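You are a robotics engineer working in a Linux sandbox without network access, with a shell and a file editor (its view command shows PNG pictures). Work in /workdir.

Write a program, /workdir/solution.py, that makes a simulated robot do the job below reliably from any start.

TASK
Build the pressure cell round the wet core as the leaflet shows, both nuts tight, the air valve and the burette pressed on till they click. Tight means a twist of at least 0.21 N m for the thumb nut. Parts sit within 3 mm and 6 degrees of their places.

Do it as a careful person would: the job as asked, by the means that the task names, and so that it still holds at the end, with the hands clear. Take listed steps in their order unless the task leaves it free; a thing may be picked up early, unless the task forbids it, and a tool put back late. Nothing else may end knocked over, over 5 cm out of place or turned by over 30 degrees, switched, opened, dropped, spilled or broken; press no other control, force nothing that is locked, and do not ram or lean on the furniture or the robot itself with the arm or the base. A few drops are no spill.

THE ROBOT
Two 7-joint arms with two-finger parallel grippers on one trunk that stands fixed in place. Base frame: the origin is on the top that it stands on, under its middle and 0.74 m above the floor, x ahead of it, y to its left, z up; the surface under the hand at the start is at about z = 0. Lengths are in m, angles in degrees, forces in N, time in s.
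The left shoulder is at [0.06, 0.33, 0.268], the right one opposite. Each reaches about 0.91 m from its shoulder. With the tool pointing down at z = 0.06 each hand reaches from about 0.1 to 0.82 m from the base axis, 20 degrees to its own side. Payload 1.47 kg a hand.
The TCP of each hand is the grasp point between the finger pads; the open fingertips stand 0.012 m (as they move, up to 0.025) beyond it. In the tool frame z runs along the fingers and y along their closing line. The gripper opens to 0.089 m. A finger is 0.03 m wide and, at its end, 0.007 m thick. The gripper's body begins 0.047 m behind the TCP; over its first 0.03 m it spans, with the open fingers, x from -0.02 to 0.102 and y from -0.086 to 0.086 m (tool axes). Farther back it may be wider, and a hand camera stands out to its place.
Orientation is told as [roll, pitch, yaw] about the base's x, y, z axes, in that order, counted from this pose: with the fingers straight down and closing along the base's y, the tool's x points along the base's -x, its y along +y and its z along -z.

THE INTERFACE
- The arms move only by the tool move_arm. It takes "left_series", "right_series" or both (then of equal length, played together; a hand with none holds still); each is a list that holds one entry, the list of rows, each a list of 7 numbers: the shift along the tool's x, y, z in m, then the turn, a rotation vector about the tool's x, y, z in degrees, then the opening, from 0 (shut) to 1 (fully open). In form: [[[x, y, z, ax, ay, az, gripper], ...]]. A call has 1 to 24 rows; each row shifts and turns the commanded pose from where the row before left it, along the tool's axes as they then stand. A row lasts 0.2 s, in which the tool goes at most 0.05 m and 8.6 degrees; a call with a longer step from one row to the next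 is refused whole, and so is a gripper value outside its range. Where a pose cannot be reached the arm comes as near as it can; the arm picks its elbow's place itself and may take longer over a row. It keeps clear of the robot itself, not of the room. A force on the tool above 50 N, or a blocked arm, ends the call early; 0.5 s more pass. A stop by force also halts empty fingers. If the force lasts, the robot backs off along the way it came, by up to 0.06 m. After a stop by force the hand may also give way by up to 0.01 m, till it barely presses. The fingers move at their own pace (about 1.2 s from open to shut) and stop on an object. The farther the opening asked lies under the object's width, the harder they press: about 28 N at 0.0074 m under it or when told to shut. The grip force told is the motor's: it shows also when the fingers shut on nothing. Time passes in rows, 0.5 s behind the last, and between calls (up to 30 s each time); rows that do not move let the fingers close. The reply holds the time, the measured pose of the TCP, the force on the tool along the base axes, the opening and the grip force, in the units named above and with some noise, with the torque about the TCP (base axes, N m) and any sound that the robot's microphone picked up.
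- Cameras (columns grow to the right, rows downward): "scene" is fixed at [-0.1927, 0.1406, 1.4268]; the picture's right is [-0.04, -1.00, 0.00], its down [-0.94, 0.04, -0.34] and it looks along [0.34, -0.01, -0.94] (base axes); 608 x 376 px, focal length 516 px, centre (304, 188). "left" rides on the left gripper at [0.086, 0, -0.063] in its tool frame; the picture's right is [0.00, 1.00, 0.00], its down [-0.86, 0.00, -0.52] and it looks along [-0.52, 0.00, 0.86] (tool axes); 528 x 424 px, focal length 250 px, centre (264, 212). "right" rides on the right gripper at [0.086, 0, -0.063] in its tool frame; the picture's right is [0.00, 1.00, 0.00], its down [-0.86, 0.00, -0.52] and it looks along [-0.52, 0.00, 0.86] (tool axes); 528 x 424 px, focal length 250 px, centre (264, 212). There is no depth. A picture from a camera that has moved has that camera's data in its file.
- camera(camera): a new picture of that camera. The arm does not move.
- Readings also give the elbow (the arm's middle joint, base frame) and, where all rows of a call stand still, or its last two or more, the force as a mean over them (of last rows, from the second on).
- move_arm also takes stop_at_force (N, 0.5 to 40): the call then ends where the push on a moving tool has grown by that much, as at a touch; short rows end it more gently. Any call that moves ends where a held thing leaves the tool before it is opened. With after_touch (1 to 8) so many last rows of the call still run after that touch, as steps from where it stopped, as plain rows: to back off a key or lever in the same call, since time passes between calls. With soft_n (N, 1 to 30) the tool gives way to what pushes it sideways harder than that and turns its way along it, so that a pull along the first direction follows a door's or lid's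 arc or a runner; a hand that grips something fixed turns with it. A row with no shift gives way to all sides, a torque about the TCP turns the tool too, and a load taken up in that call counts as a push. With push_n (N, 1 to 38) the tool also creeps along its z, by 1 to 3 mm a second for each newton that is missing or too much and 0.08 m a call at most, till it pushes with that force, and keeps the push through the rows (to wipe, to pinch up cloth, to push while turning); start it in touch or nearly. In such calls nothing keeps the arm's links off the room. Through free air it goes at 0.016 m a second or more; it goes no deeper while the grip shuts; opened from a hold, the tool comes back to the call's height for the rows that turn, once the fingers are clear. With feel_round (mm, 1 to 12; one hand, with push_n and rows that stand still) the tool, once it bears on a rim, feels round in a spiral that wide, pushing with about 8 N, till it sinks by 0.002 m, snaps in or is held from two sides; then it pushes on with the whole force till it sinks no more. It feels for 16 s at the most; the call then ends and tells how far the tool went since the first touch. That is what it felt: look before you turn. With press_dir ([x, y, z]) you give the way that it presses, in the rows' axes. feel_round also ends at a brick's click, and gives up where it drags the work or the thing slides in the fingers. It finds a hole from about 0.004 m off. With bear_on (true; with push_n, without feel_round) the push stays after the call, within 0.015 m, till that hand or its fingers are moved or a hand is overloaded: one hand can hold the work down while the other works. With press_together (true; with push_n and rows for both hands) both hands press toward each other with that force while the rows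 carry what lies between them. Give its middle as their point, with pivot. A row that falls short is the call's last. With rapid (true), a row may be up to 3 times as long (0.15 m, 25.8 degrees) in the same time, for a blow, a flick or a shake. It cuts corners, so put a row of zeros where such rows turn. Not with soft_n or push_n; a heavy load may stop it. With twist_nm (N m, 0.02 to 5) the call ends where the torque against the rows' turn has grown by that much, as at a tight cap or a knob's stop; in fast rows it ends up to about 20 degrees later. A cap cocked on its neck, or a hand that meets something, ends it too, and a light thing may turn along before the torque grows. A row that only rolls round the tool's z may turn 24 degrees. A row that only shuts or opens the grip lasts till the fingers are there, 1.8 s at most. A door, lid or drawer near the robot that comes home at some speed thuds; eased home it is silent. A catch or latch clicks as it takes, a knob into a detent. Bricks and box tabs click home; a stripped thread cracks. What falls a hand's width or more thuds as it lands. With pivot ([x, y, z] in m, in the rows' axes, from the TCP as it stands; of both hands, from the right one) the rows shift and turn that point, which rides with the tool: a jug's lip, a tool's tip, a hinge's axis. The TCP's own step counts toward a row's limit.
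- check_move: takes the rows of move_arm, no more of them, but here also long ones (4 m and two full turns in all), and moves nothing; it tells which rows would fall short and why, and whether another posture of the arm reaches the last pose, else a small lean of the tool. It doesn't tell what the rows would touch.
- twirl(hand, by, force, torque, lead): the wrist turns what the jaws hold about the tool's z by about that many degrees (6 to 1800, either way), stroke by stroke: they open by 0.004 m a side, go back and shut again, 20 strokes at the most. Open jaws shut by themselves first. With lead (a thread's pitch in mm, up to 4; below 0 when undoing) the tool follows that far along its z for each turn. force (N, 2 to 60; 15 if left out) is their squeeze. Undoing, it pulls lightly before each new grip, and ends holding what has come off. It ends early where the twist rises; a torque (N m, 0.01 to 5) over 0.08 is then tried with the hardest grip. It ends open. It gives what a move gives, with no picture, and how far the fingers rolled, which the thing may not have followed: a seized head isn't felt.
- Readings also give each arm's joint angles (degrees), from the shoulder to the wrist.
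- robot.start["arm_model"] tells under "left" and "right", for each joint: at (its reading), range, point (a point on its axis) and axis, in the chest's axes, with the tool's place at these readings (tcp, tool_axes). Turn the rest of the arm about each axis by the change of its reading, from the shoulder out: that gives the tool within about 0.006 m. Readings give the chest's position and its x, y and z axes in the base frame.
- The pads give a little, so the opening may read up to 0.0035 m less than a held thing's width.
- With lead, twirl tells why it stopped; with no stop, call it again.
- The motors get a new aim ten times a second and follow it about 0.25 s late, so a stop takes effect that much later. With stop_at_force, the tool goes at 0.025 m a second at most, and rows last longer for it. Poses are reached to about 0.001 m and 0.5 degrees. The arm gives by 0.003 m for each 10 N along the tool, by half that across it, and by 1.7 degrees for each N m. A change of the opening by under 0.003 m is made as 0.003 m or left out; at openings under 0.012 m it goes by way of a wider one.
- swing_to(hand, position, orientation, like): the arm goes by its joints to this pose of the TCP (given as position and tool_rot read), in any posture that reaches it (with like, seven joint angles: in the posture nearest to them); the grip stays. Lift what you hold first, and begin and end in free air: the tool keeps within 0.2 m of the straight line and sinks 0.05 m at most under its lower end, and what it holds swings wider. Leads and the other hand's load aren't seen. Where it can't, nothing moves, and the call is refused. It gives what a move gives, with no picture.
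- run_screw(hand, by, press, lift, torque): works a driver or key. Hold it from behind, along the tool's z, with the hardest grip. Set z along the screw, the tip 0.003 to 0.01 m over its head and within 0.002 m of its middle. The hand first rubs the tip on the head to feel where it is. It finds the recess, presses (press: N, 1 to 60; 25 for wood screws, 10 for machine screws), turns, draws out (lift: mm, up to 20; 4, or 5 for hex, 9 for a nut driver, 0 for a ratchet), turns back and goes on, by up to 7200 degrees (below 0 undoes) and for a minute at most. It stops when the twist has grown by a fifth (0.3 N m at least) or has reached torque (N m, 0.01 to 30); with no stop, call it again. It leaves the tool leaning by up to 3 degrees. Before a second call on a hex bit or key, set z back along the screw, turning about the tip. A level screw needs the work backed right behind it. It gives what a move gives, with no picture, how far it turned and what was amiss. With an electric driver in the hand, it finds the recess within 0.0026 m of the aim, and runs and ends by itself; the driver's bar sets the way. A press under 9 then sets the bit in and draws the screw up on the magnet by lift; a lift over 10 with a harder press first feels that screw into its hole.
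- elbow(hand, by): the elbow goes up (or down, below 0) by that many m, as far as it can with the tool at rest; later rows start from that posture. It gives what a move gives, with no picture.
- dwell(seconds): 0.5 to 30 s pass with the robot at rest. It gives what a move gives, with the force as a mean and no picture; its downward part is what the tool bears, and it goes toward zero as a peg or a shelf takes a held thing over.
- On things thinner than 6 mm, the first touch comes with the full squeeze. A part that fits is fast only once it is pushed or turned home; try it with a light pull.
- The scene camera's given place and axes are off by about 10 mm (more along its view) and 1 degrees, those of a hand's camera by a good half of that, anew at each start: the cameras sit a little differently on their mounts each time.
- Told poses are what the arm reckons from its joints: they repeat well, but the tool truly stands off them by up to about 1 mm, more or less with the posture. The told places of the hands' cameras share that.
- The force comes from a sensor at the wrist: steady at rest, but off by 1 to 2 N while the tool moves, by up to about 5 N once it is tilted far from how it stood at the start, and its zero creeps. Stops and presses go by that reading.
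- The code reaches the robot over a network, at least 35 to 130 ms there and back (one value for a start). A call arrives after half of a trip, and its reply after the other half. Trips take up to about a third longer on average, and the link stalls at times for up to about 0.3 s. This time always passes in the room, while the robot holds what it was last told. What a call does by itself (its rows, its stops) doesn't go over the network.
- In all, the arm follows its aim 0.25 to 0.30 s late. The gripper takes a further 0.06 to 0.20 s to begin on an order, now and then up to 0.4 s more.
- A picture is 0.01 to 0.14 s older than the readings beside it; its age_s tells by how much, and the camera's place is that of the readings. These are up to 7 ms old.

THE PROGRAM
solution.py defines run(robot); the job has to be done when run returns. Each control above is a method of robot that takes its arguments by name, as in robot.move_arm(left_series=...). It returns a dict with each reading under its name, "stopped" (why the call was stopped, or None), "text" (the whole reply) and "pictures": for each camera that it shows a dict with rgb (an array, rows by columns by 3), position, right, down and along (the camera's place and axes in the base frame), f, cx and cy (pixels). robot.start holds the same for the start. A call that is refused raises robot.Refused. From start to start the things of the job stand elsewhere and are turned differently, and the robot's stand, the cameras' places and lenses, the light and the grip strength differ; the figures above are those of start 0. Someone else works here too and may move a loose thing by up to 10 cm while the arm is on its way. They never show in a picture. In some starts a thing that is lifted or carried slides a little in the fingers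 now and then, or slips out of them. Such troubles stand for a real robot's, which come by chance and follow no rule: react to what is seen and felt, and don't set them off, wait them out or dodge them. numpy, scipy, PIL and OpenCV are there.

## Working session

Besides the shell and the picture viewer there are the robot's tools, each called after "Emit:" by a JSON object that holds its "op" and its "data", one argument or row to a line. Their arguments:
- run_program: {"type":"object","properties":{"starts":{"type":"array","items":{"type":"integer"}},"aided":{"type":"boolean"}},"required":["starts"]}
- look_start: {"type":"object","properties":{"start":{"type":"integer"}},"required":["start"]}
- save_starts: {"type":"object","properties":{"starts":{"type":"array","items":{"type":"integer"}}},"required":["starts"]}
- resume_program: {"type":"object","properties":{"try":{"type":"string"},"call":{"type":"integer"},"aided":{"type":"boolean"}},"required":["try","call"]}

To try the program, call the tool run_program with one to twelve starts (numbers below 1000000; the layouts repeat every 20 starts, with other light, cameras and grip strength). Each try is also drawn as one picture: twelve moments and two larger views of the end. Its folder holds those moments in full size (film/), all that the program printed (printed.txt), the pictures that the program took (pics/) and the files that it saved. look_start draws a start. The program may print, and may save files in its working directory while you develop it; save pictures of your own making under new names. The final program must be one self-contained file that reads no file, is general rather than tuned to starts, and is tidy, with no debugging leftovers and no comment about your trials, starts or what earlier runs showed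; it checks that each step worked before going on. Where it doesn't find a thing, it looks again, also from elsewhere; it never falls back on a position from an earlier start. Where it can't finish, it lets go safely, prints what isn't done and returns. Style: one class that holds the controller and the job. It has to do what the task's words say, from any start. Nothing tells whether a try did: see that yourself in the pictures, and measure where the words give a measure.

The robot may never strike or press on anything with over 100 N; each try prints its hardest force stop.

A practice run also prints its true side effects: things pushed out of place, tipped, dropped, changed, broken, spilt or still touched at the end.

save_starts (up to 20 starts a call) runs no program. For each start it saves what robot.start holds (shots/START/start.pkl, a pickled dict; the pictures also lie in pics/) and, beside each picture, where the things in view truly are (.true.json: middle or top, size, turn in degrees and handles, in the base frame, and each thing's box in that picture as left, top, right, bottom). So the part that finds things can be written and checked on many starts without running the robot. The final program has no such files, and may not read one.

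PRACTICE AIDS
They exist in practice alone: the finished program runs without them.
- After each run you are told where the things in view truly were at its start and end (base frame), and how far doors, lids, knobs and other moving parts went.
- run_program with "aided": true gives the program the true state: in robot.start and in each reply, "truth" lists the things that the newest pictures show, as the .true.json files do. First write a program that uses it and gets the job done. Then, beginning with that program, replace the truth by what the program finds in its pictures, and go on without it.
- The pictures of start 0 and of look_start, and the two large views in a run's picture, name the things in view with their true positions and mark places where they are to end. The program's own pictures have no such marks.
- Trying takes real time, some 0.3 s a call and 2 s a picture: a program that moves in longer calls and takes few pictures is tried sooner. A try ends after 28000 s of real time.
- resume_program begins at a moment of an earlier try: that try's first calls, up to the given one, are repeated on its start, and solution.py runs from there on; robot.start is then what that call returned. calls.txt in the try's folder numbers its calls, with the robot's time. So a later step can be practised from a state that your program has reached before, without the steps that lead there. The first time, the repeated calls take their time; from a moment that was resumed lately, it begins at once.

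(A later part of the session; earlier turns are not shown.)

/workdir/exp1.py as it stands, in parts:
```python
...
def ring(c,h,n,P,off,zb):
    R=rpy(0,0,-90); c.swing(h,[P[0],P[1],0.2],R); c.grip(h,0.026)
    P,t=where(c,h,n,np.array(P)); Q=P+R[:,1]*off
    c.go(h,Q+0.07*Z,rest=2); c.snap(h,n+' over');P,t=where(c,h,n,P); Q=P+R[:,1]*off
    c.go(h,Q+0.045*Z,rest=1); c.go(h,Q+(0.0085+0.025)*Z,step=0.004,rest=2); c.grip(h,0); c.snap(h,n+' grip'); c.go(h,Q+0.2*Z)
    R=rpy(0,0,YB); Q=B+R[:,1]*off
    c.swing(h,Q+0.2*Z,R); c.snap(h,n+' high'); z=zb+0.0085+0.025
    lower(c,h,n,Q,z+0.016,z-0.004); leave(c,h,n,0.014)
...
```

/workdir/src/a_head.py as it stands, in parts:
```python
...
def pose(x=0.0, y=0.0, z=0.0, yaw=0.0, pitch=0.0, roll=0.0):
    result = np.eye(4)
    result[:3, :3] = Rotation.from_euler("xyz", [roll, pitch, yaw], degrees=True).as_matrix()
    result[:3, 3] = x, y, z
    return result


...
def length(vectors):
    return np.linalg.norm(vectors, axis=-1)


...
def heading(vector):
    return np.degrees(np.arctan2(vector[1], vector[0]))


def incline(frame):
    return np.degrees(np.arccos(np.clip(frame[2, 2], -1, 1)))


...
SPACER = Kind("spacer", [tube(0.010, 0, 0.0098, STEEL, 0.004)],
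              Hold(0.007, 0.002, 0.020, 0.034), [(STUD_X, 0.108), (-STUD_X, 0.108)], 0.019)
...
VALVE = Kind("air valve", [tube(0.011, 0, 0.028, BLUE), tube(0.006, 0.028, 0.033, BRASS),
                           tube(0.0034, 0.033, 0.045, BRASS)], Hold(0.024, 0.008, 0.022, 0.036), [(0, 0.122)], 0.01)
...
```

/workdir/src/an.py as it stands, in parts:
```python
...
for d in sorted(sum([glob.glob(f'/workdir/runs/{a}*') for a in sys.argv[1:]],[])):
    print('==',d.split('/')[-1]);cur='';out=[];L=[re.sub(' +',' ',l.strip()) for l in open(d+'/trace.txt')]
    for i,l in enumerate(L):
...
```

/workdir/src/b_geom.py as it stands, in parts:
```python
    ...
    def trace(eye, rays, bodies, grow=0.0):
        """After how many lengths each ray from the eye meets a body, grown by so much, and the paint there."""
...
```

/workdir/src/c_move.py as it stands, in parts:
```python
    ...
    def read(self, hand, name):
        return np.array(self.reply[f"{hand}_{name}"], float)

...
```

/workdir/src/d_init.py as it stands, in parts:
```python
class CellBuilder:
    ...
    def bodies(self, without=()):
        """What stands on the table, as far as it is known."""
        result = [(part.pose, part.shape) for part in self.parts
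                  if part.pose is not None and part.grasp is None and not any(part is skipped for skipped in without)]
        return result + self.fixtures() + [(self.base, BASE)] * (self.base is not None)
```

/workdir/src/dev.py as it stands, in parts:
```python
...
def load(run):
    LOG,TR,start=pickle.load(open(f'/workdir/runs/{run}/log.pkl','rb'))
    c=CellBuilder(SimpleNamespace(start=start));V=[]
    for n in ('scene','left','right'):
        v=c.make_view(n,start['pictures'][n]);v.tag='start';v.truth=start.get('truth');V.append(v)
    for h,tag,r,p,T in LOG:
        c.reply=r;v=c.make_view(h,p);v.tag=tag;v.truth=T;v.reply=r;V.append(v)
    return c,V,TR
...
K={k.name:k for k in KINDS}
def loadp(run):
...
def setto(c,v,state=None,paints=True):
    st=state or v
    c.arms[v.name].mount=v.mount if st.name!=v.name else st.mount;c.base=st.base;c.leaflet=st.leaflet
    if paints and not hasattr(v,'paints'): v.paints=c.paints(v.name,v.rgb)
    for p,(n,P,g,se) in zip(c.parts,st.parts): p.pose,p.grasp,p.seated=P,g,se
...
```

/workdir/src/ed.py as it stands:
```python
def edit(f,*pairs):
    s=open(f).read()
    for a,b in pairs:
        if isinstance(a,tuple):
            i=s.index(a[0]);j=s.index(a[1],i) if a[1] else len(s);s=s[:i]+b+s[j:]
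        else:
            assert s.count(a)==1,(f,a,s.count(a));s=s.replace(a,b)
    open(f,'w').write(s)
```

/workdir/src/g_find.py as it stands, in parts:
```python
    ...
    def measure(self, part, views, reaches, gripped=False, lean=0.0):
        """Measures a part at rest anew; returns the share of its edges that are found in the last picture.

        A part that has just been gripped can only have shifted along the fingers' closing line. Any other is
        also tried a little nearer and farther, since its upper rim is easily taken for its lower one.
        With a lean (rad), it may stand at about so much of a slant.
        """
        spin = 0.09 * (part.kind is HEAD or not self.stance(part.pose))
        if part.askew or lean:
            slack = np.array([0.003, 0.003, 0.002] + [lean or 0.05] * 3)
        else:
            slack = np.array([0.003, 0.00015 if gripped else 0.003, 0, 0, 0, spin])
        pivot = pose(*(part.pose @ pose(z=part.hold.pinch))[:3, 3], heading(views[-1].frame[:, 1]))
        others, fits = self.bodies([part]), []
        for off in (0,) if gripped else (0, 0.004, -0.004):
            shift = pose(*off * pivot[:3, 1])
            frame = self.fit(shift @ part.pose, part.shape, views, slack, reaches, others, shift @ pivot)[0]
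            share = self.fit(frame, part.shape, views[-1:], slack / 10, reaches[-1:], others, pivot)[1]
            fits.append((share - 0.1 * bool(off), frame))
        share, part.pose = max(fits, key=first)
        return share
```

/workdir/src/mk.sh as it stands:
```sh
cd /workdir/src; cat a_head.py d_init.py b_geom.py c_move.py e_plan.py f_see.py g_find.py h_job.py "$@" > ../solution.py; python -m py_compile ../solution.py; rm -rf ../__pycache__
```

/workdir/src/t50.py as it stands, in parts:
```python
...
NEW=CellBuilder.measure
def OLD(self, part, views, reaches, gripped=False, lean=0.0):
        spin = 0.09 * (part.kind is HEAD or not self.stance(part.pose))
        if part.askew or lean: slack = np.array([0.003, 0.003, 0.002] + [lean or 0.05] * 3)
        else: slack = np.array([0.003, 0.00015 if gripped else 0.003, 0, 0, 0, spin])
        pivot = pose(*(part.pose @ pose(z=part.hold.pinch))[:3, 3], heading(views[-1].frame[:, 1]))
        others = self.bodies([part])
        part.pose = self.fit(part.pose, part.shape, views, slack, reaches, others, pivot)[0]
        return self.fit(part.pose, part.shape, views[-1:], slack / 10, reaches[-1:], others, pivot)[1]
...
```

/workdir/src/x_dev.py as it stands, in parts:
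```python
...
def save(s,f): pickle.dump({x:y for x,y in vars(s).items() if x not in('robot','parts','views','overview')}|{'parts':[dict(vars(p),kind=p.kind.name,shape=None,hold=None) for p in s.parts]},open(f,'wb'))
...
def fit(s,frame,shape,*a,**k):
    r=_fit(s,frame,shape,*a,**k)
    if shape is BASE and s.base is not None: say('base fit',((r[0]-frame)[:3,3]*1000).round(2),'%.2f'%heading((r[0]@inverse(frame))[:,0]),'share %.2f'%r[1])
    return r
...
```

```bash
cd /workdir/src; ls ../shots/0 ../shots/0/pics | head; cat > t51.py <<'E'
from dev import *
import glob,json
def M(self, part, views, reaches,offs,pen):
        slack = np.array([0.003,0.003, 0, 0, 0, 0])
        pivot = pose(*(part.pose @ pose(z=part.hold.pinch))[:3, 3], heading(views[-1].frame[:, 1]))
        others, fits = self.bodies([part]), []
        for off in offs:
            shift = pose(*off * pivot[:3, 1])
            frame = self.fit(shift @ part.pose, part.shape, views, slack, reaches, others, shift @ pivot)[0]
            share = self.fit(frame, part.shape, views[-1:], slack / 10, reaches[-1:], others, pivot)[1]
            fits.append((share - pen * bool(off), frame))
        share, part.pose = max(fits, key=first)
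        return share
O={'old':((0,),0),'4/.1':((0,.004,-.004),.1),'4/.03':((0,.004,-.004),.03),'36/.03':((0,.003,-.003,.006,-.006),.03),'36/.1':((0,.003,-.003,.006,-.006),.1)}
rng=np.random.default_rng(0);R={n:[] for n in O}
for d in sorted(glob.glob('/workdir/runs/%s*'%sys.argv[1])):
    c,V=loadp(d.split('/')[-1]);i=0;s=int(d.split('start')[-1])%20
    TR=[t for f in glob.glob(f'/workdir/shots/{s}/**/*.true.json',recursive=True) for t in (lambda j:j if isinstance(j,list) else j['things'])(json.load(open(f)))]
    T=np.array([t['centre'] for t in TR if t['name']=='spacer'])
    while i<len(V)-3:
        v=V[i]
        if not all(w.ctx.endswith('approach') for w in V[i:i+3]) or V[i+3].ctx.endswith('approach'): i+=1;continue
        setto(c,v,None,False);tcp=V[i+2].frame[:3,3]
        p=min([p for p in c.parts if p.pose is not None],key=lambda p:length(p.pose[:3,3]-tcp));P0=p.pose;i+=3
        if p.kind is not SPACER or not len(T): continue
        t=T[length(T[:,:2]-P0[:2,3]).argmin()]
        if length(t[:2]-P0[:2,3])>0.01: continue
        starts=[P0]+[pose(t[0]+0.005*np.cos(a),t[1]+0.005*np.sin(a)) for a in rng.random()*6.28+np.arange(4)*1.57];line=''
        for n,(offs,pen) in O.items():
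            e=[]
            for S in starts:
                p.pose=S
                for k in range(3): M(c,p,V[i-3:i-2+k][-2:],(7,5,3,2),offs,pen)
                e.append(length(p.pose[:2,3]-t[:2])*1000)
            R[n].append(e);line+=' %s'%np.round(e).astype(int)
        if max(max(R[n][-1]) for n in list(O)[1:])>2: print(d[-12:],i-3,'e0 %.1f'%(1000*length(t[:2]-P0[:2,3])),line,flush=True)
for n in O: e=np.array(R[n]);print(n,e.shape,'>2mm',(e>2).sum(0),'median',np.median(e).round(2))
E
(OMP_NUM_THREADS=1 timeout 570 python t51.py 037 > o1.txt 2>&1 & OMP_NUM_THREADS=1 timeout 570 python t51.py 032 > o2.txt 2>&1; wait); cat o1.txt o2.txt | cut -c1-170
```

```text
../shots/0:
pics
start.pkl

../shots/0/pics:
000_left.json
000_left.png
000_left.true.json
000_right.json
000_right.png
037_start200 52 e0 2.4  [6 6 8 7 5] [0 0 0 7 0] [0 0 0 7 0] [0 0 0 6 0] [0 0 0 7 0]
037_start200 61 e0 2.4  [0 0 0 0 6] [0 0 0 0 6] [0 0 0 0 6] [0 0 0 0 6] [0 0 0 0 6]
037_start220 52 e0 2.5  [1 7 6 7 1] [1 7 1 7 1] [1 7 1 5 1] [ 1 10  1  2  1] [1 7 1 7 1]
037_start220 59 e0 1.5  [1 6 6 1 1] [1 6 1 1 1] [1 6 1 3 1] [1 6 1 6 1] [1 6 1 1 1]
037_start221 52 e0 2.3  [1 6 5 1 7] [1 6 1 1 1] [1 6 1 1 1] [1 1 1 1 1] [1 1 1 1 1]
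037_start221 59 e0 1.9  [1 1 7 1 7] [1 1 7 1 1] [1 1 6 1 1] [1 1 7 1 1] [1 1 7 1 1]
037_start222 59 e0 2.6  [1 1 6 1 7] [1 1 5 1 1] [1 1 5 1 1] [1 1 1 1 1] [1 1 1 1 1]
037_start224 62 e0 1.8  [0 0 5 0 7] [0 0 6 0 7] [0 1 6 1 6] [ 0  0  3  0 10] [0 0 5 0 7]
037_start226 59 e0 1.9  [0 0 6 0 7] [0 0 0 0 7] [0 0 0 0 6] [0 0 6 0 6] [0 0 6 0 6]
037_start229 52 e0 2.0  [2 5 2 2 5] [2 2 2 2 2] [2 2 2 2 2] [2 2 2 2 5] [2 2 2 2 5]
037_start230 52 e0 0.7  [1 6 1 1 6] [1 6 1 1 1] [1 8 1 1 1] [1 7 1 1 1] [1 7 1 1 1]
037_start230 59 e0 0.7  [1 7 1 7 1] [1 7 1 7 1] [1 7 1 7 1] [1 1 1 7 1] [1 1 1 7 1]
037_start231 55 e0 1.6  [1 1 6 1 7] [1 1 6 1 7] [1 1 7 1 7] [1 1 7 1 1] [1 1 6 1 7]
037_start231 62 e0 0.3  [0 0 0 7 6] [0 0 0 0 6] [0 0 0 0 6] [0 0 0 0 6] [0 0 0 0 6]
037_start235 59 e0 1.0  [1 6 1 1 1] [1 7 1 1 1] [1 7 1 1 1] [1 7 1 1 1] [1 7 1 1 1]
old (23, 5) >2mm [ 1  8  9  6 14] median 1.13
4/.1 (23, 5) >2mm [0 6 4 3 5] median 0.81
4/.03 (23, 5) >2mm [0 6 4 4 5] median 0.81
36/.03 (23, 5) >2mm [0 4 4 4 5] median 0.8
36/.1 (23, 5) >2mm [0 4 4 3 6] median 0.81
032_start200 66 e0 2.3  [0 6 0 7 6] [0 0 0 0 0] [0 0 0 0 0] [0 6 0 7 0] [0 0 0 7 0]
032_start200 73 e0 1.7  [0 0 7 0 6] [0 0 7 0 6] [0 0 6 0 6] [0 0 7 0 7] [0 0 7 0 6]
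032_start201 61 e0 1.0  [2 6 2 2 2] [2 6 2 2 2] [2 7 2 2 2] [2 6 2 2 2] [2 7 2 2 2]
032_start203 59 e0 0.3  [2 6 2 2 6] [2 2 2 2 6] [2 2 2 2 7] [2 2 2 2 7] [2 2 2 2 7]
032_start205 53 e0 0.9  [0 6 0 0 6] [0 6 0 0 0] [0 6 0 0 0] [ 0 11  0  0  0] [0 6 0 0 0]
032_start208 57 e0 0.9  [1 1 6 1 1] [1 1 6 1 1] [1 1 6 1 1] [1 1 1 1 1] [1 1 6 1 1]
032_start208 64 e0 1.1  [1 1 1 1 6] [1 1 1 1 7] [1 1 1 1 7] [1 1 1 1 6] [1 1 1 1 6]
032_start212 67 e0 1.6  [1 1 1 7 6] [1 1 1 7 1] [1 1 1 5 1] [1 1 1 6 1] [1 1 1 6 1]
032_start212 74 e0 1.3  [1 1 6 6 8] [1 1 1 6 8] [1 1 1 8 8] [1 1 1 8 1] [1 1 1 8 8]
032_start214 62 e0 0.9  [2 2 6 7 2] [2 2 7 2 2] [2 2 7 2 2] [2 2 7 2 2] [2 2 7 2 2]
032_start216 82 e0 1.9  [0 7 0 7 0] [0 7 0 7 0] [0 0 0 7 0] [0 6 0 7 0] [0 7 0 7 0]
032_start217 60 e0 0.6  [1 1 1 7 0] [1 1 1 7 1] [1 1 1 7 1] [1 1 1 7 1] [1 1 1 7 1]
032_start217 67 e0 1.7  [1 3 1 1 7] [1 1 1 1 1] [1 1 1 1 1] [3 3 3 3 3] [3 3 3 3 3]
032_start219 52 e0 1.4  [1 1 1 1 6] [1 1 1 1 6] [1 1 1 1 1] [1 1 1 1 6] [1 1 1 1 6]
032_start219 59 e0 1.6  [1 7 6 7 1] [1 1 1 7 1] [0 1 0 7 1] [1 1 1 8 1] [1 1 1 7 1]
old (23, 5) >2mm [ 0  9  8 10 11] median 1.14
4/.1 (23, 5) >2mm [0 3 3 5 5] median 0.82
4/.03 (23, 5) >2mm [0 2 3 5 4] median 0.81
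36/.03 (23, 5) >2mm [1 5 3 7 5] median 0.78
36/.1 (23, 5) >2mm [1 4 4 7 6] median 0.78
```

```bash
cd /workdir/src; python - <<'E'
from ed import edit
edit('t51.py',
("""        for off in offs:
            shift = pose(*off * pivot[:3, 1])
""","""        for off in offs:
            shift = pose(*off)
"""),
("fits.append((share - pen * bool(off), frame))","fits.append((share - pen * any(off), frame))\n            if share>0.8: break"),
(("O={'old'","rng="),"""ring=lambda r,n:[(0,0)]+[(r*np.cos(a),r*np.sin(a)) for a in np.arange(n)*2*np.pi/n]
O={'r4x4':(ring(.004,4),.1),'r4x6':(ring(.004,6),.1),'r5x6':(ring(.005,6),.1),'r3x6':(ring(.003,6),.1),'r5x8':(ring(.005,8),.1)}
"""),("list(O)[1:]","list(O)"))
E
(OMP_NUM_THREADS=1 timeout 570 python t51.py 037 > o1.txt 2>&1 & OMP_NUM_THREADS=1 timeout 570 python t51.py 032 > o2.txt 2>&1; wait); cat o1.txt o2.txt | cut -c1-170
```

```text
r4x4 (23, 5) >2mm [0 0 0 0 0] median 0.75
r4x6 (23, 5) >2mm [0 0 0 0 0] median 0.75
r5x6 (23, 5) >2mm [0 0 0 0 0] median 0.75
r3x6 (23, 5) >2mm [0 0 0 0 0] median 0.75
r5x8 (23, 5) >2mm [0 0 0 0 0] median 0.75
032_start217 67 e0 1.7  [2 2 1 2 2] [1 1 1 1 1] [2 2 2 2 2] [1 1 1 0 1] [2 2 2 2 2]
r4x4 (23, 5) >2mm [0 0 0 0 0] median 0.72
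r4x6 (23, 5) >2mm [0 0 0 0 0] median 0.71
r5x6 (23, 5) >2mm [1 1 1 1 1] median 0.56
r3x6 (23, 5) >2mm [0 0 0 0 0] median 0.61
r5x8 (23, 5) >2mm [1 1 1 1 1] median 0.56
```

```bash
cd /workdir/src; python - <<'E'
from ed import edit
edit('g_find.py',
(("        for off in (0,) if gripped","        share, part.pose = max"),
"""        for x, y in [(0, 0)] + [(0.004, 0), (0, 0.004), (-0.004, 0), (0, -0.004)] * (not gripped):
            frame = self.fit(pose(x, y) @ part.pose, part.shape, views, slack, reaches, others, pose(x, y) @ pivot)[0]
            share = self.fit(frame, part.shape, views[-1:], slack / 10, reaches[-1:], others, pivot)[1]
            fits.append((share - 0.1 * len(fits[:1]), frame))
            if share > 0.8:
                break
"""),
("""Any other is
        also tried a little nearer and farther, since its upper rim is easily taken for its lower one.""",
"""Any other that
        fits poorly is also tried a little to each side, since its upper rim is easily taken for its lower one."""),
("fits.append((share - 0.1 * len(fits[:1]), frame))","fits.append((share - 0.1 if fits else share, frame))"))
E
cat > t52.py <<'E'
from dev import *
import glob
exec(open('t50.py').read().split('rng=')[0])
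n=0
for d in sorted(sum([glob.glob('/workdir/runs/%s*'%a) for a in sys.argv[1:]],[])):
    c,V=loadp(d.split('/')[-1])
    L=[l for l in open(d+'/trace.txt') if '> inspect' in l];groups=[]
    for i,v in enumerate(V):
        if 'inspect' in v.ctx:
            if groups and groups[-1][-1]==i-1: groups[-1].append(i)
            else: groups.append([i])
    for l,g in zip(L,groups):
        v=V[g[0]];setto(c,v,None,False);k=K[l.split(',')[1]]
        p=min([p for p in c.parts if p.kind is k and p.pose is not None and not p.seated],key=lambda p:-p.pose[2,3]);G=p.pose;res=[]
        for f in (OLD,NEW):
            p.pose=G;s=f(c,p,[V[i] for i in (g[1:] or g)],(5,4,3,2),lean=0.2*(k is VALVE));res.append((s,length((p.pose-G)[:3,3])*1000,incline(p.pose)))
        n+=1
        if abs(np.subtract(*res)).max()>0.05 or res[1][1]>2.2: print(d[-12:],g,k.name,np.round(res,2).tolist(),flush=True)
print(n)
E
(OMP_NUM_THREADS=1 timeout 560 python t52.py 037 032 > o1.txt 2>&1 & OMP_NUM_THREADS=1 timeout 560 python t50.py 032 > o2.txt 2>&1; wait); cat o1.txt o2.txt | sed 's/np.int64//g' | cut -c1-150
```

```text
032_start201 [94, 95, 96] air valve [[0.83, 2.21, 1.98], [0.83, 2.21, 1.98]]
032_start212 [35] porous disc [[0.97, 2.44, 0.04], [0.97, 2.44, 0.04]]
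032_start212 [107, 108, 109] air valve [[0.78, 2.25, 2.02], [0.78, 2.25, 2.02]]
037_start200 [23] porous disc [[0.96, 2.51, 0.03], [0.96, 2.51, 0.03]]
037_start226 [104, 105, 106] air valve [[0.84, 2.2, 1.19], [0.84, 2.2, 1.19]]
260
032_start201 54 spacer diff 1.1 old 0.44 new 0.55 [0.1925 0.1083] [0.1923 0.1072]
032_start205 60 spacer diff 0.3 old 0.67 new 0.74 [ 0.159  -0.2051] [ 0.1587 -0.2052]
032_start208 96 air valve diff 6.6 old 0.31 new 0.80 [0.4937 0.0977] [0.4941 0.1043]
032_start214 38 seal collar diff 0.3 old 0.53 new 0.56 [0.1704 0.1925] [0.1701 0.1926]
032_start216 22 porous disc diff 0.0 old 0.03 new 0.03 [0.4081 0.2877] [0.4081 0.2877]
032_start216 55 seal collar diff 10.1 old 0.18 new 0.88 [0.3365 0.2334] [0.3343 0.2235]
032_start216 82 spacer diff 0.3 old 0.48 new 0.50 [0.0198 0.2076] [0.0199 0.2078]
032_start217 67 spacer diff 2.2 old 0.54 new 0.59 [ 0.3292 -0.2187] [ 0.3297 -0.2167]
032_start217 81 thumb nut diff 0.0 old 0.51 new 0.51 [ 0.1867 -0.2758] [ 0.1867 -0.2758]
porous disc [((0), 34), ((0), 34)]
seal sleeve [((0), 26), ((0), 26)]
wet core [((0), 26), ((0), 26)]
seal collar [((0), 34), ((0), 34)]
cell head [((0), 26), ((0), 26)]
spacer [((21), 48), ((0), 48)]
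thumb nut [((1), 96), ((0), 96)]
air valve [((4), 30), ((0), 30)]
burette [((1), 26), ((0), 26)]
```

```bash
cd /workdir/src; sh mk.sh z_run.py; cd ..; wc -l solution.py; awk 'length>120' solution.py | wc -l; python -m pyflakes solution.py 2>&1 | head -3; grep -n 'open(\|pickle\|truth\|print(' solution.py; cp solution.py src/old/solution_038.py; tail -30 solution.py
```

```text
1399 solution.py
0
python3.13: No module named pyflakes
1394:            print(f"Stopped: {trouble}. Not done: {', '.join(step[0] for step in steps)}.")
        else:
            raise Unfinished("the thumb nuts did not come tight")
        if any(nut.pose[2, 3] > NUT.seats[0][1] - 0.003 for nut in nuts):
            raise Unfinished("a thumb nut has jammed high on its stud")

    def stand_back(self):
        """Sets down what is still held and draws both arms back."""
        for hand in sorted(HANDS, key=lambda hand: self.arms[hand].parked):
            part = self.arms[hand].load
            if part:
                self.push_down(hand, self.tool(hand)[2, 3], 4)
                self.release(hand, self.tool(hand) @ part.grasp)
            self.park(hand)

    def build(self):
        steps = [(f"fit the {kind.name}", self.install, kind, pose(x, 0, z)) for kind in KINDS for x, z in kind.seats]
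        steps.insert(-len(CLICKING), ("tighten the thumb nuts", self.tighten))
        steps.insert(0, ("find the base", self.learn_room))
        try:
            while steps:
                _, action, *arguments = steps[0]
                action(*arguments)
                steps.pop(0)
        except (Unfinished, self.robot.Refused) as trouble:
            print(f"Stopped: {trouble}. Not done: {', '.join(step[0] for step in steps)}.")
        self.stand_back()


def run(robot):
    CellBuilder(robot).build()
```

Emit:
{"op": "run_program", "data": {
  "starts": [240,241,242,243,244,245,246,247,248,249,250,251]
}}

```text
start 240: the program ran to its end; ended at 889 s after 403 calls; force stops 0; side effects: none; picture: runs/038_start240/film.png
truly, at the start (base frame, m): porous disc middle [0.224, 0.134, 0.006], turned 146.0 degrees; seal sleeve middle [0.362, 0.457, 0.008], turned -158.0 degrees; wet core middle [0.564, 0.235, 0.025], turned -22.0 degrees; seal collar middle [0.727, 0.204, 0.007], turned 145.0 degrees; cell head middle [0.469, 0.087, 0.018], turned 92.0 degrees; spacer middle [0.159, -0.078, 0.005], turned 176.0 degrees; spacer middle [0.109, 0.219, 0.005], turned -148.0 degrees; air valve middle [0.285, 0.247, 0.011], turned -129.0 degrees; burette middle [0.319, -0.134, 0.064], turned 134.0 degrees; thumb nut middle [0.202, 0.023, 0.008], turned -122.0 degrees; thumb nut middle [0.243, -0.042, 0.008], turned -68.0 degrees; leaflet middle [0.532, -0.123, 0.133], turned -130.0 degrees
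truly, at the end (base frame, m): seal sleeve middle [0.414, 0.18, 0.042], turned 111.0 degrees; wet core middle [0.414, 0.179, 0.066], turned -98.0 degrees; seal collar middle [0.415, 0.179, 0.089], turned 71.0 degrees; cell head middle [0.414, 0.18, 0.114], turned 45.0 degrees; spacer middle [0.381, 0.147, 0.113], turned -149.0 degrees; air valve middle [0.414, 0.18, 0.145], turned 46.0 degrees; burette middle [0.339, 0.106, 0.092], turned 178.0 degrees; thumb nut middle [0.38, 0.147, 0.126], turned 125.0 degrees; thumb nut middle [0.447, 0.214, 0.126], turned 96.0 degrees

start 241: the program ran to its end; ended at 849 s after 373 calls; force stops 0; side effects: none; picture: runs/038_start241/film.png
truly, at the start (base frame, m): porous disc middle [0.638, 0.321, 0.006], turned 166.0 degrees; seal sleeve middle [0.442, 0.382, 0.008], turned -126.0 degrees; wet core middle [0.57, 0.414, 0.025], turned -99.0 degrees; seal collar middle [0.571, 0.229, 0.007], turned 140.0 degrees; cell head middle [0.342, 0.268, 0.018], turned 167.0 degrees; spacer middle [0.158, -0.012, 0.005], turned -25.0 degrees; spacer middle [0.193, 0.108, 0.005], turned -26.0 degrees; air valve middle [0.418, 0.074, 0.011], turned 4.0 degrees; burette middle [0.222, 0.062, 0.064], turned 100.0 degrees; thumb nut middle [0.371, 0.034, 0.008], turned 84.0 degrees; thumb nut middle [0.132, 0.149, 0.008], turned -1.0 degrees; leaflet middle [0.626, -0.027, 0.133], turned -131.0 degrees
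truly, at the end (base frame, m): seal sleeve middle [0.414, 0.181, 0.042], turned -171.0 degrees; wet core middle [0.414, 0.18, 0.066], turned -174.0 degrees; seal collar middle [0.414, 0.181, 0.089], turned 111.0 degrees; cell head middle [0.414, 0.18, 0.113], turned 45.0 degrees; spacer middle [0.381, 0.147, 0.112], turned -101.0 degrees; air valve middle [0.415, 0.18, 0.144], turned -30.0 degrees; burette middle [0.339, 0.106, 0.092], turned 129.0 degrees; thumb nut middle [0.447, 0.214, 0.125], turned -138.0 degrees; thumb nut middle [0.38, 0.147, 0.125], turned 103.0 degrees

start 242: the program ran to its end; ended at 957 s after 432 calls; force stops 0; side effects: none; picture: runs/038_start242/film.png
truly, at the start (base frame, m): porous disc middle [0.301, 0.246, 0.006], turned 24.0 degrees; seal sleeve middle [0.597, 0.45, 0.008], turned 9.0 degrees; wet core middle [0.471, 0.091, 0.025], turned -107.0 degrees; seal collar middle [0.758, 0.221, 0.007], turned -161.0 degrees; cell head middle [0.403, 0.43, 0.018], turned -47.0 degrees; spacer middle [0.345, 0.013, 0.005], turned -178.0 degrees; spacer middle [0.117, 0.187, 0.005], turned 153.0 degrees; air valve middle [0.578, 0.203, 0.011], turned 104.0 degrees; burette middle [0.186, -0.015, 0.064], turned 168.0 degrees; thumb nut middle [0.395, 0.323, 0.008], turned 140.0 degrees; thumb nut middle [0.262, 0.095, 0.008], turned 126.0 degrees; leaflet middle [0.557, -0.091, 0.133], turned -139.0 degrees
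truly, at the end (base frame, m): seal sleeve middle [0.414, 0.18, 0.042], turned -52.0 degrees; wet core middle [0.415, 0.18, 0.066], turned -77.0 degrees; seal collar middle [0.415, 0.18, 0.089], turned 145.0 degrees; cell head middle [0.414, 0.18, 0.113], turned -135.0 degrees; air valve middle [0.414, 0.18, 0.144], turned -44.0 degrees; burette middle [0.339, 0.106, 0.092], turned -148.0 degrees; thumb nut middle [0.38, 0.147, 0.125], turned -119.0 degrees; thumb nut middle [0.447, 0.214, 0.125], turned -100.0 degrees

start 243: the program ran to its end; ended at 996 s after 465 calls; force stops 0; side effects: none; picture: runs/038_start243/film.png
truly, at the start (base frame, m): porous disc middle [0.521, 0.175, 0.006], turned -171.0 degrees; seal sleeve middle [0.64, 0.466, 0.008], turned -92.0 degrees; wet core middle [0.666, 0.29, 0.025], turned -166.0 degrees; seal collar middle [0.369, 0.422, 0.007], turned -128.0 degrees; cell head middle [0.257, 0.238, 0.018], turned -136.0 degrees; spacer middle [0.468, 0.101, 0.005], turned -148.0 degrees; spacer middle [0.262, -0.127, 0.005], turned -174.0 degrees; air valve middle [0.297, -0.069, 0.011], turned -25.0 degrees; burette middle [0.26, 0.052, 0.064], turned 150.0 degrees; thumb nut middle [0.129, 0.023, 0.008], turned -175.0 degrees; thumb nut middle [0.372, 0.01, 0.008], turned 176.0 degrees; leaflet middle [0.574, -0.074, 0.133], turned -139.0 degrees
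truly, at the end (base frame, m): seal sleeve middle [0.414, 0.18, 0.042], turned -168.0 degrees; wet core middle [0.415, 0.18, 0.066], turned 133.0 degrees; seal collar middle [0.414, 0.18, 0.089], turned -176.0 degrees; cell head middle [0.414, 0.181, 0.113], turned -136.0 degrees; spacer middle [0.381, 0.147, 0.112], turned -89.0 degrees; air valve middle [0.414, 0.181, 0.144], turned -140.0 degrees; burette middle [0.339, 0.106, 0.092], turned -150.0 degrees; thumb nut middle [0.447, 0.214, 0.125], turned -134.0 degrees; thumb nut middle [0.38, 0.147, 0.125], turned -179.0 degrees

start 244: the program ran to its end; ended at 1402 s after 817 calls; force stops 0; side effects: none; picture: runs/038_start244/film.png
truly, at the start (base frame, m): porous disc middle [0.516, 0.135, 0.006], turned 149.0 degrees; seal sleeve middle [0.693, 0.478, 0.008], turned -83.0 degrees; wet core middle [0.359, 0.475, 0.025], turned 47.0 degrees; seal collar middle [0.635, 0.281, 0.007], turned -16.0 degrees; cell head middle [0.491, 0.338, 0.018], turned 34.0 degrees; spacer middle [0.115, -0.021, 0.005], turned 53.0 degrees; spacer middle [0.215, -0.222, 0.005], turned 38.0 degrees; air valve middle [0.44, 0.049, 0.011], turned 108.0 degrees; burette middle [0.294, -0.023, 0.064], turned 109.0 degrees; thumb nut middle [0.384, -0.011, 0.008], turned -81.0 degrees; thumb nut middle [0.313, 0.188, 0.008], turned 31.0 degrees; leaflet middle [0.634, 0.01, 0.133], turned -134.0 degrees
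truly, at the end (base frame, m): seal sleeve middle [0.414, 0.181, 0.042], turned -177.0 degrees; wet core middle [0.414, 0.181, 0.066], turned 2.0 degrees; seal collar middle [0.415, 0.181, 0.089], turned -30.0 degrees; cell head middle [0.413, 0.179, 0.113], turned 45.0 degrees; spacer middle [0.381, 0.147, 0.112], turned 68.0 degrees; air valve middle [0.413, 0.179, 0.144], turned 157.0 degrees; burette middle [0.339, 0.106, 0.092], turned 129.0 degrees; thumb nut middle [0.38, 0.147, 0.125], turned 57.0 degrees; thumb nut middle [0.447, 0.214, 0.125], turned 159.0 degrees

start 245: the program ran to its end; ended at 901 s after 397 calls; force stops 0; side effects: none; picture: runs/038_start245/film.png
truly, at the start (base frame, m): porous disc middle [0.371, -0.009, 0.006], turned 172.0 degrees; seal sleeve middle [0.452, 0.37, 0.008], turned -153.0 degrees; wet core middle [0.491, 0.144, 0.025], turned -4.0 degrees; seal collar middle [0.555, 0.258, 0.007], turned 9.0 degrees; cell head middle [0.348, 0.304, 0.018], turned 148.0 degrees; spacer middle [0.158, -0.205, 0.005], turned -20.0 degrees; spacer middle [0.142, 0.062, 0.005], turned -15.0 degrees; air valve middle [0.116, 0.212, 0.011], turned -23.0 degrees; burette middle [0.127, -0.045, 0.064], turned 154.0 degrees; thumb nut middle [0.07, -0.108, 0.008], turned -174.0 degrees; thumb nut middle [0.053, -0.181, 0.008], turned 138.0 degrees; leaflet middle [0.625, -0.035, 0.133], turned -133.0 degrees
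truly, at the end (base frame, m): seal sleeve middle [0.343, 0.11, 0.042], turned 148.0 degrees; wet core middle [0.344, 0.11, 0.066], turned 26.0 degrees; seal collar middle [0.344, 0.11, 0.089], turned -5.0 degrees; cell head middle [0.343, 0.109, 0.113], turned 45.0 degrees; spacer middle [0.311, 0.076, 0.112], turned -4.0 degrees; air valve middle [0.343, 0.109, 0.144], turned 45.0 degrees; burette middle [0.269, 0.035, 0.092], turned -161.0 degrees; thumb nut middle [0.31, 0.076, 0.125], turned -21.0 degrees; thumb nut middle [0.376, 0.143, 0.125], turned -63.0 degrees

start 246: the program ran to its end; ended at 967 s after 449 calls; force stops 0; side effects: none; picture: runs/038_start246/film.png
truly, at the start (base frame, m): porous disc middle [0.53, 0.419, 0.006], turned -7.0 degrees; seal sleeve middle [0.499, 0.148, 0.008], turned 73.0 degrees; wet core middle [0.642, 0.223, 0.025], turned -131.0 degrees; seal collar middle [0.588, 0.35, 0.007], turned 43.0 degrees; cell head middle [0.263, 0.378, 0.018], turned 21.0 degrees; spacer middle [0.265, 0.25, 0.005], turned 152.0 degrees; spacer middle [0.207, 0.09, 0.005], turned 6.0 degrees; air valve middle [0.242, -0.024, 0.011], turned 152.0 degrees; burette middle [0.299, 0.001, 0.064], turned 113.0 degrees; thumb nut middle [0.439, 0.013, 0.008], turned -23.0 degrees; thumb nut middle [0.171, -0.123, 0.008], turned 159.0 degrees; leaflet middle [0.55, -0.08, 0.133], turned -139.0 degrees
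truly, at the end (base frame, m): seal sleeve middle [0.415, 0.181, 0.042], turned 27.0 degrees; wet core middle [0.415, 0.181, 0.066], turned 153.0 degrees; seal collar middle [0.415, 0.181, 0.089], turned 42.0 degrees; cell head middle [0.414, 0.18, 0.113], turned 45.0 degrees; spacer middle [0.381, 0.147, 0.112], turned -105.0 degrees; air valve middle [0.414, 0.18, 0.144], turned 70.0 degrees; burette middle [0.339, 0.106, 0.092], turned 128.0 degrees; thumb nut middle [0.38, 0.147, 0.125], turned 16.0 degrees; thumb nut middle [0.447, 0.214, 0.125], turned -55.0 degrees

start 247: the program ran to its end; ended at 865 s after 404 calls; force stops 0; side effects: none; picture: runs/038_start247/film.png
truly, at the start (base frame, m): porous disc middle [0.353, 0.245, 0.006], turned -78.0 degrees; seal sleeve middle [0.673, 0.246, 0.008], turned 13.0 degrees; wet core middle [0.58, 0.566, 0.025], turned 79.0 degrees; seal collar middle [0.523, 0.132, 0.007], turned -9.0 degrees; cell head middle [0.476, 0.362, 0.018], turned -99.0 degrees; spacer middle [0.382, -0.068, 0.005], turned 154.0 degrees; spacer middle [0.108, 0.109, 0.005], turned -25.0 degrees; air valve middle [0.349, -0.018, 0.011], turned 36.0 degrees; burette middle [0.198, -0.001, 0.064], turned 127.0 degrees; thumb nut middle [0.275, 0.155, 0.008], turned 81.0 degrees; thumb nut middle [0.269, -0.183, 0.008], turned -17.0 degrees; leaflet middle [0.564, -0.085, 0.133], turned -133.0 degrees
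truly, at the end (base frame, m): seal sleeve middle [0.414, 0.18, 0.042], turned -32.0 degrees; wet core middle [0.414, 0.18, 0.066], turned 3.0 degrees; seal collar middle [0.414, 0.181, 0.089], turned -23.0 degrees; cell head middle [0.414, 0.18, 0.114], turned -135.0 degrees; spacer middle [0.447, 0.214, 0.113], turned -161.0 degrees; spacer middle [0.38, 0.148, 0.113], turned 49.0 degrees; air valve middle [0.414, 0.18, 0.144], turned 46.0 degrees; burette middle [0.339, 0.106, 0.092], turned 172.0 degrees; thumb nut middle [0.447, 0.214, 0.126], turned 127.0 degrees; thumb nut middle [0.38, 0.147, 0.126], turned -72.0 degrees

start 248: the program ran to its end; ended at 1004 s after 508 calls; force stops 0; side effects: none; picture: runs/038_start248/film.png
truly, at the start (base frame, m): porous disc middle [0.454, 0.097, 0.006], turned -50.0 degrees; seal sleeve middle [0.42, 0.379, 0.008], turned -133.0 degrees; wet core middle [0.562, 0.283, 0.025], turned 16.0 degrees; seal collar middle [0.23, 0.338, 0.007], turned 157.0 degrees; cell head middle [0.216, 0.134, 0.018], turned -109.0 degrees; spacer middle [0.136, -0.042, 0.005], turned 29.0 degrees; spacer middle [0.117, -0.128, 0.005], turned -154.0 degrees; air valve middle [0.385, 0.191, 0.011], turned -45.0 degrees; burette middle [0.066, -0.097, 0.064], turned 127.0 degrees; thumb nut middle [0.269, -0.147, 0.008], turned -61.0 degrees; thumb nut middle [0.341, -0.069, 0.008], turned 14.0 degrees; leaflet middle [0.541, -0.107, 0.133], turned -136.0 degrees
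truly, at the end (base frame, m): seal sleeve middle [0.343, 0.109, 0.042], turned 153.0 degrees; wet core middle [0.344, 0.109, 0.066], turned 30.0 degrees; seal collar middle [0.343, 0.109, 0.089], turned 114.0 degrees; cell head middle [0.344, 0.109, 0.113], turned -135.0 degrees; spacer middle [0.377, 0.143, 0.112], turned 60.0 degrees; spacer middle [0.31, 0.076, 0.112], turned -93.0 degrees; air valve middle [0.343, 0.109, 0.144], turned 8.0 degrees; burette middle [0.269, 0.035, 0.092], turned 113.0 degrees; thumb nut middle [0.376, 0.143, 0.125], turned 10.0 degrees; thumb nut middle [0.31, 0.076, 0.125], turned 169.0 degrees

start 249: the program ran to its end; ended at 852 s after 374 calls; force stops 0; side effects: none; picture: runs/038_start249/film.png
truly, at the start (base frame, m): porous disc middle [0.48, 0.299, 0.006], turned -88.0 degrees; seal sleeve middle [0.572, 0.377, 0.008], turned -50.0 degrees; wet core middle [0.556, 0.243, 0.025], turned -163.0 degrees; seal collar middle [0.278, 0.392, 0.007], turned 29.0 degrees; cell head middle [0.351, 0.268, 0.018], turned -138.0 degrees; spacer middle [0.371, 0.05, 0.005], turned 29.0 degrees; spacer middle [0.538, 0.071, 0.005], turned 29.0 degrees; air valve middle [0.447, 0.068, 0.011], turned -58.0 degrees; burette middle [0.188, 0.042, 0.064], turned 116.0 degrees; thumb nut middle [0.243, 0.105, 0.008], turned 112.0 degrees; thumb nut middle [0.265, 0.043, 0.008], turned -21.0 degrees; leaflet middle [0.554, -0.123, 0.133], turned -136.0 degrees
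truly, at the end (base frame, m): seal sleeve middle [0.414, 0.181, 0.042], turned -96.0 degrees; wet core middle [0.414, 0.18, 0.066], turned -163.0 degrees; seal collar middle [0.415, 0.18, 0.089], turned -14.0 degrees; cell head middle [0.414, 0.179, 0.113], turned -135.0 degrees; spacer middle [0.447, 0.214, 0.112], turned 160.0 degrees; spacer middle [0.381, 0.147, 0.112], turned 28.0 degrees; air valve middle [0.414, 0.18, 0.144], turned 149.0 degrees; burette middle [0.339, 0.106, 0.092], turned 176.0 degrees; thumb nut middle [0.38, 0.147, 0.125], turned -131.0 degrees; thumb nut middle [0.447, 0.214, 0.125], turned 157.0 degrees

start 250: the program ran to its end; ended at 925 s after 418 calls; force stops 0; side effects: none; picture: runs/038_start250/film.png
truly, at the start (base frame, m): porous disc middle [0.461, 0.341, 0.006], turned 85.0 degrees; seal sleeve middle [0.62, 0.184, 0.008], turned 127.0 degrees; wet core middle [0.793, 0.35, 0.025], turned 179.0 degrees; seal collar middle [0.714, 0.147, 0.007], turned -121.0 degrees; cell head middle [0.325, 0.231, 0.018], turned -120.0 degrees; spacer middle [0.216, 0.179, 0.005], turned -36.0 degrees; spacer middle [0.396, 0.057, 0.005], turned 74.0 degrees; air valve middle [0.476, 0.047, 0.011], turned -102.0 degrees; burette middle [0.253, 0.072, 0.064], turned 117.0 degrees; thumb nut middle [0.507, 0.099, 0.008], turned 156.0 degrees; thumb nut middle [0.262, -0.032, 0.008], turned -2.0 degrees; leaflet middle [0.517, -0.127, 0.133], turned -134.0 degrees
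truly, at the end (base frame, m): seal sleeve middle [0.414, 0.18, 0.042], turned 82.0 degrees; wet core middle [0.415, 0.18, 0.066], turned -138.0 degrees; seal collar middle [0.415, 0.18, 0.089], turned 164.0 degrees; cell head middle [0.414, 0.18, 0.113], turned -135.0 degrees; spacer middle [0.448, 0.213, 0.112], turned -6.0 degrees; spacer middle [0.381, 0.147, 0.112], turned -22.0 degrees; air valve middle [0.414, 0.18, 0.144], turned -30.0 degrees; burette middle [0.339, 0.106, 0.092], turned -153.0 degrees; thumb nut middle [0.38, 0.147, 0.125], turned -106.0 degrees; thumb nut middle [0.447, 0.214, 0.125], turned -178.0 degrees

start 251: the program ran to its end; ended at 902 s after 403 calls; force stops 0; side effects: none; picture: runs/038_start251/film.png
truly, at the start (base frame, m): porous disc middle [0.514, 0.337, 0.006], turned 112.0 degrees; seal sleeve middle [0.39, 0.35, 0.008], turned 40.0 degrees; wet core middle [0.651, 0.344, 0.025], turned 43.0 degrees; seal collar middle [0.486, 0.098, 0.007], turned -70.0 degrees; cell head middle [0.36, -0.024, 0.018], turned -28.0 degrees; spacer middle [0.251, 0.236, 0.005], turned -173.0 degrees; spacer middle [0.239, -0.063, 0.005], turned -33.0 degrees; air valve middle [0.299, -0.12, 0.011], turned 145.0 degrees; burette middle [0.202, -0.014, 0.064], turned 133.0 degrees; thumb nut middle [0.269, 0.11, 0.008], turned -65.0 degrees; thumb nut middle [0.108, 0.114, 0.008], turned 19.0 degrees; leaflet middle [0.645, -0.014, 0.133], turned -140.0 degrees
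truly, at the end (base frame, m): seal sleeve middle [0.414, 0.181, 0.042], turned 23.0 degrees; wet core middle [0.415, 0.181, 0.066], turned 88.0 degrees; seal collar middle [0.415, 0.181, 0.089], turned -72.0 degrees; cell head middle [0.414, 0.179, 0.113], turned 45.0 degrees; spacer middle [0.381, 0.147, 0.112], turned -54.0 degrees; spacer middle [0.448, 0.214, 0.112], turned 172.0 degrees; air valve middle [0.414, 0.18, 0.144], turned -45.0 degrees; burette middle [0.339, 0.106, 0.092], turned 178.0 degrees; thumb nut middle [0.447, 0.214, 0.125], turned 27.0 degrees; thumb nut middle [0.38, 0.147, 0.125], turned 59.0 degrees
```

```bash
cd /workdir; cmp solution.py src/old/solution_038.py && cmp solution.py runs/038_start244/solution.py && echo same; for d in runs/038_*; do echo $d $(wc -c < $d/printed.txt); done; python - <<'E'
import itertools
L=[l.split() for l in open('/workdir/runs/038_start244/calls.txt') if l[0].isdigit()]
print(' '.join('%s@%s:%s*%d'%(g[0][0],g[0][1].split('.')[0],k[:2],len(g)) for k,g in ((k,list(g)) for k,g in itertools.groupby(L,key=lambda l:l[3])) if len(g)>7 or k=='twirl'))
E
ls runs/038_start244/pics | grep png | wc -l
```

```text
same
runs/038_start240 0
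runs/038_start241 0
runs/038_start242 0
runs/038_start243 0
runs/038_start244 0
runs/038_start245 0
runs/038_start246 0
runs/038_start247 0
runs/038_start248 0
runs/038_start249 0
runs/038_start250 0
runs/038_start251 0
114@193:mo*37 152@234:mo*86 239@329:mo*168 455@570:mo*17 496@622:mo*20 534@665:mo*40 599@766:mo*11 687@930:tw*2 700@1068:tw*2 707@1155:tw*1 713@1180:tw*1 719@1205:tw*1 725@1241:tw*1 731@1262:tw*1 737@1281:tw*1 777@1346:mo*8 807@1386:mo*9
137
```

View /workdir/runs/038_start244/film.png

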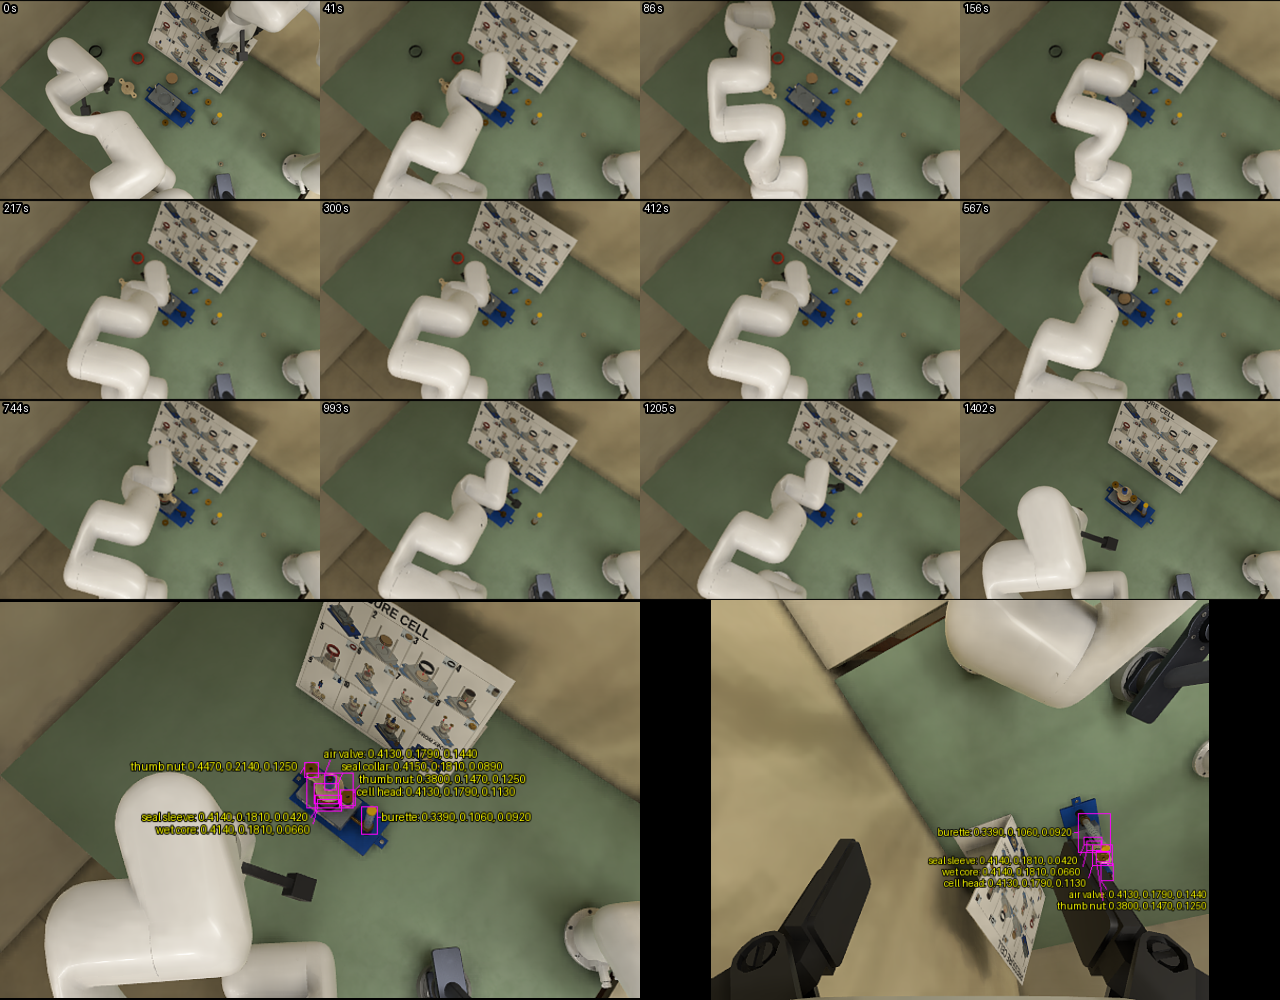

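```bash
cd /workdir; python - <<'E'
import glob
from PIL import Image,ImageDraw
L=[l.split() for l in open('runs/038_start244/calls.txt') if l[0].isdigit()]
cams=[l for l in L if l[3]=='camera'];F=sorted(glob.glob('runs/038_start244/pics/*.png'));F=F[len(F)-len(cams):]
sel=[(c,f) for c,f in zip(cams,F) if 60<int(c[0])<500]
print([(c[0],f[-12:-4]) for c,f in sel])
sel=[s for s in sel if 98<int(s[0][0])<480][:16]
im=Image.new('RGB',(1400,1200))
for i,(c,f) in enumerate(sel):
    a=Image.open(f).convert('RGB').crop((89,124,439,424));ImageDraw.Draw(a).text((3,3),'#%s %ss %s'%(c[0],c[1],f[-12:-4]),fill='yellow');im.paste(a,(i%4*350,i//4*300))
im.save('v/a.png')
E
sed -n '95,115p' runs/038_start244/calls.txt | tr '\n' ';'
```

```text
[('62', '077_left'), ('64', '080_left'), ('66', '083_left'), ('68', '085_left'), ('70', '088_left'), ('72', '090_left'), ('75', '094_left'), ('78', '097_left'), ('80', '099_left'), ('83', '103_left'), ('87', '107_left'), ('89', '109_left'), ('96', '117_left'), ('99', '121_left'), ('102', '124_left'), ('104', '126_left'), ('107', '130_left'), ('111', '134_left'), ('113', '136_left'), ('151', '178_left'), ('238', '271_left'), ('409', '451_left'), ('416', '458_left'), ('419', '461_left'), ('421', '463_left'), ('424', '466_left'), ('428', '471_left'), ('430', '473_left'), ('437', '480_left'), ('440', '483_left'), ('443', '486_left'), ('445', '488_left'), ('448', '491_left'), ('452', '496_left'), ('454', '498_left'), ('472', '516_left'), ('475', '19_right'), ('478', '523_left'), ('481', '526_left'), ('484', '529_left'), ('486', '531_left'), ('489', '534_left'), ('493', '538_left'), ('495', '540_left')]
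95 171.5 s move_arm;96 171.5 s camera;97 175.1 s swing_to;98 177.3 s move_arm;99 177.4 s camera;100 177.8 s check_move;101 179.6 s move_arm;102 179.6 s camera;103 183.1 s move_arm;104 183.2 s camera;105 184.4 s move_arm;106 185.8 s move_arm;107 185.9 s camera;108 187.8 s move_arm;109 190.0 s swing_to;110 190.1 s check_move;111 190.1 s camera;112 192.3 s move_arm;113 192.4 s camera;114 193.7 s move_arm;115 194.7 s move_arm;
```

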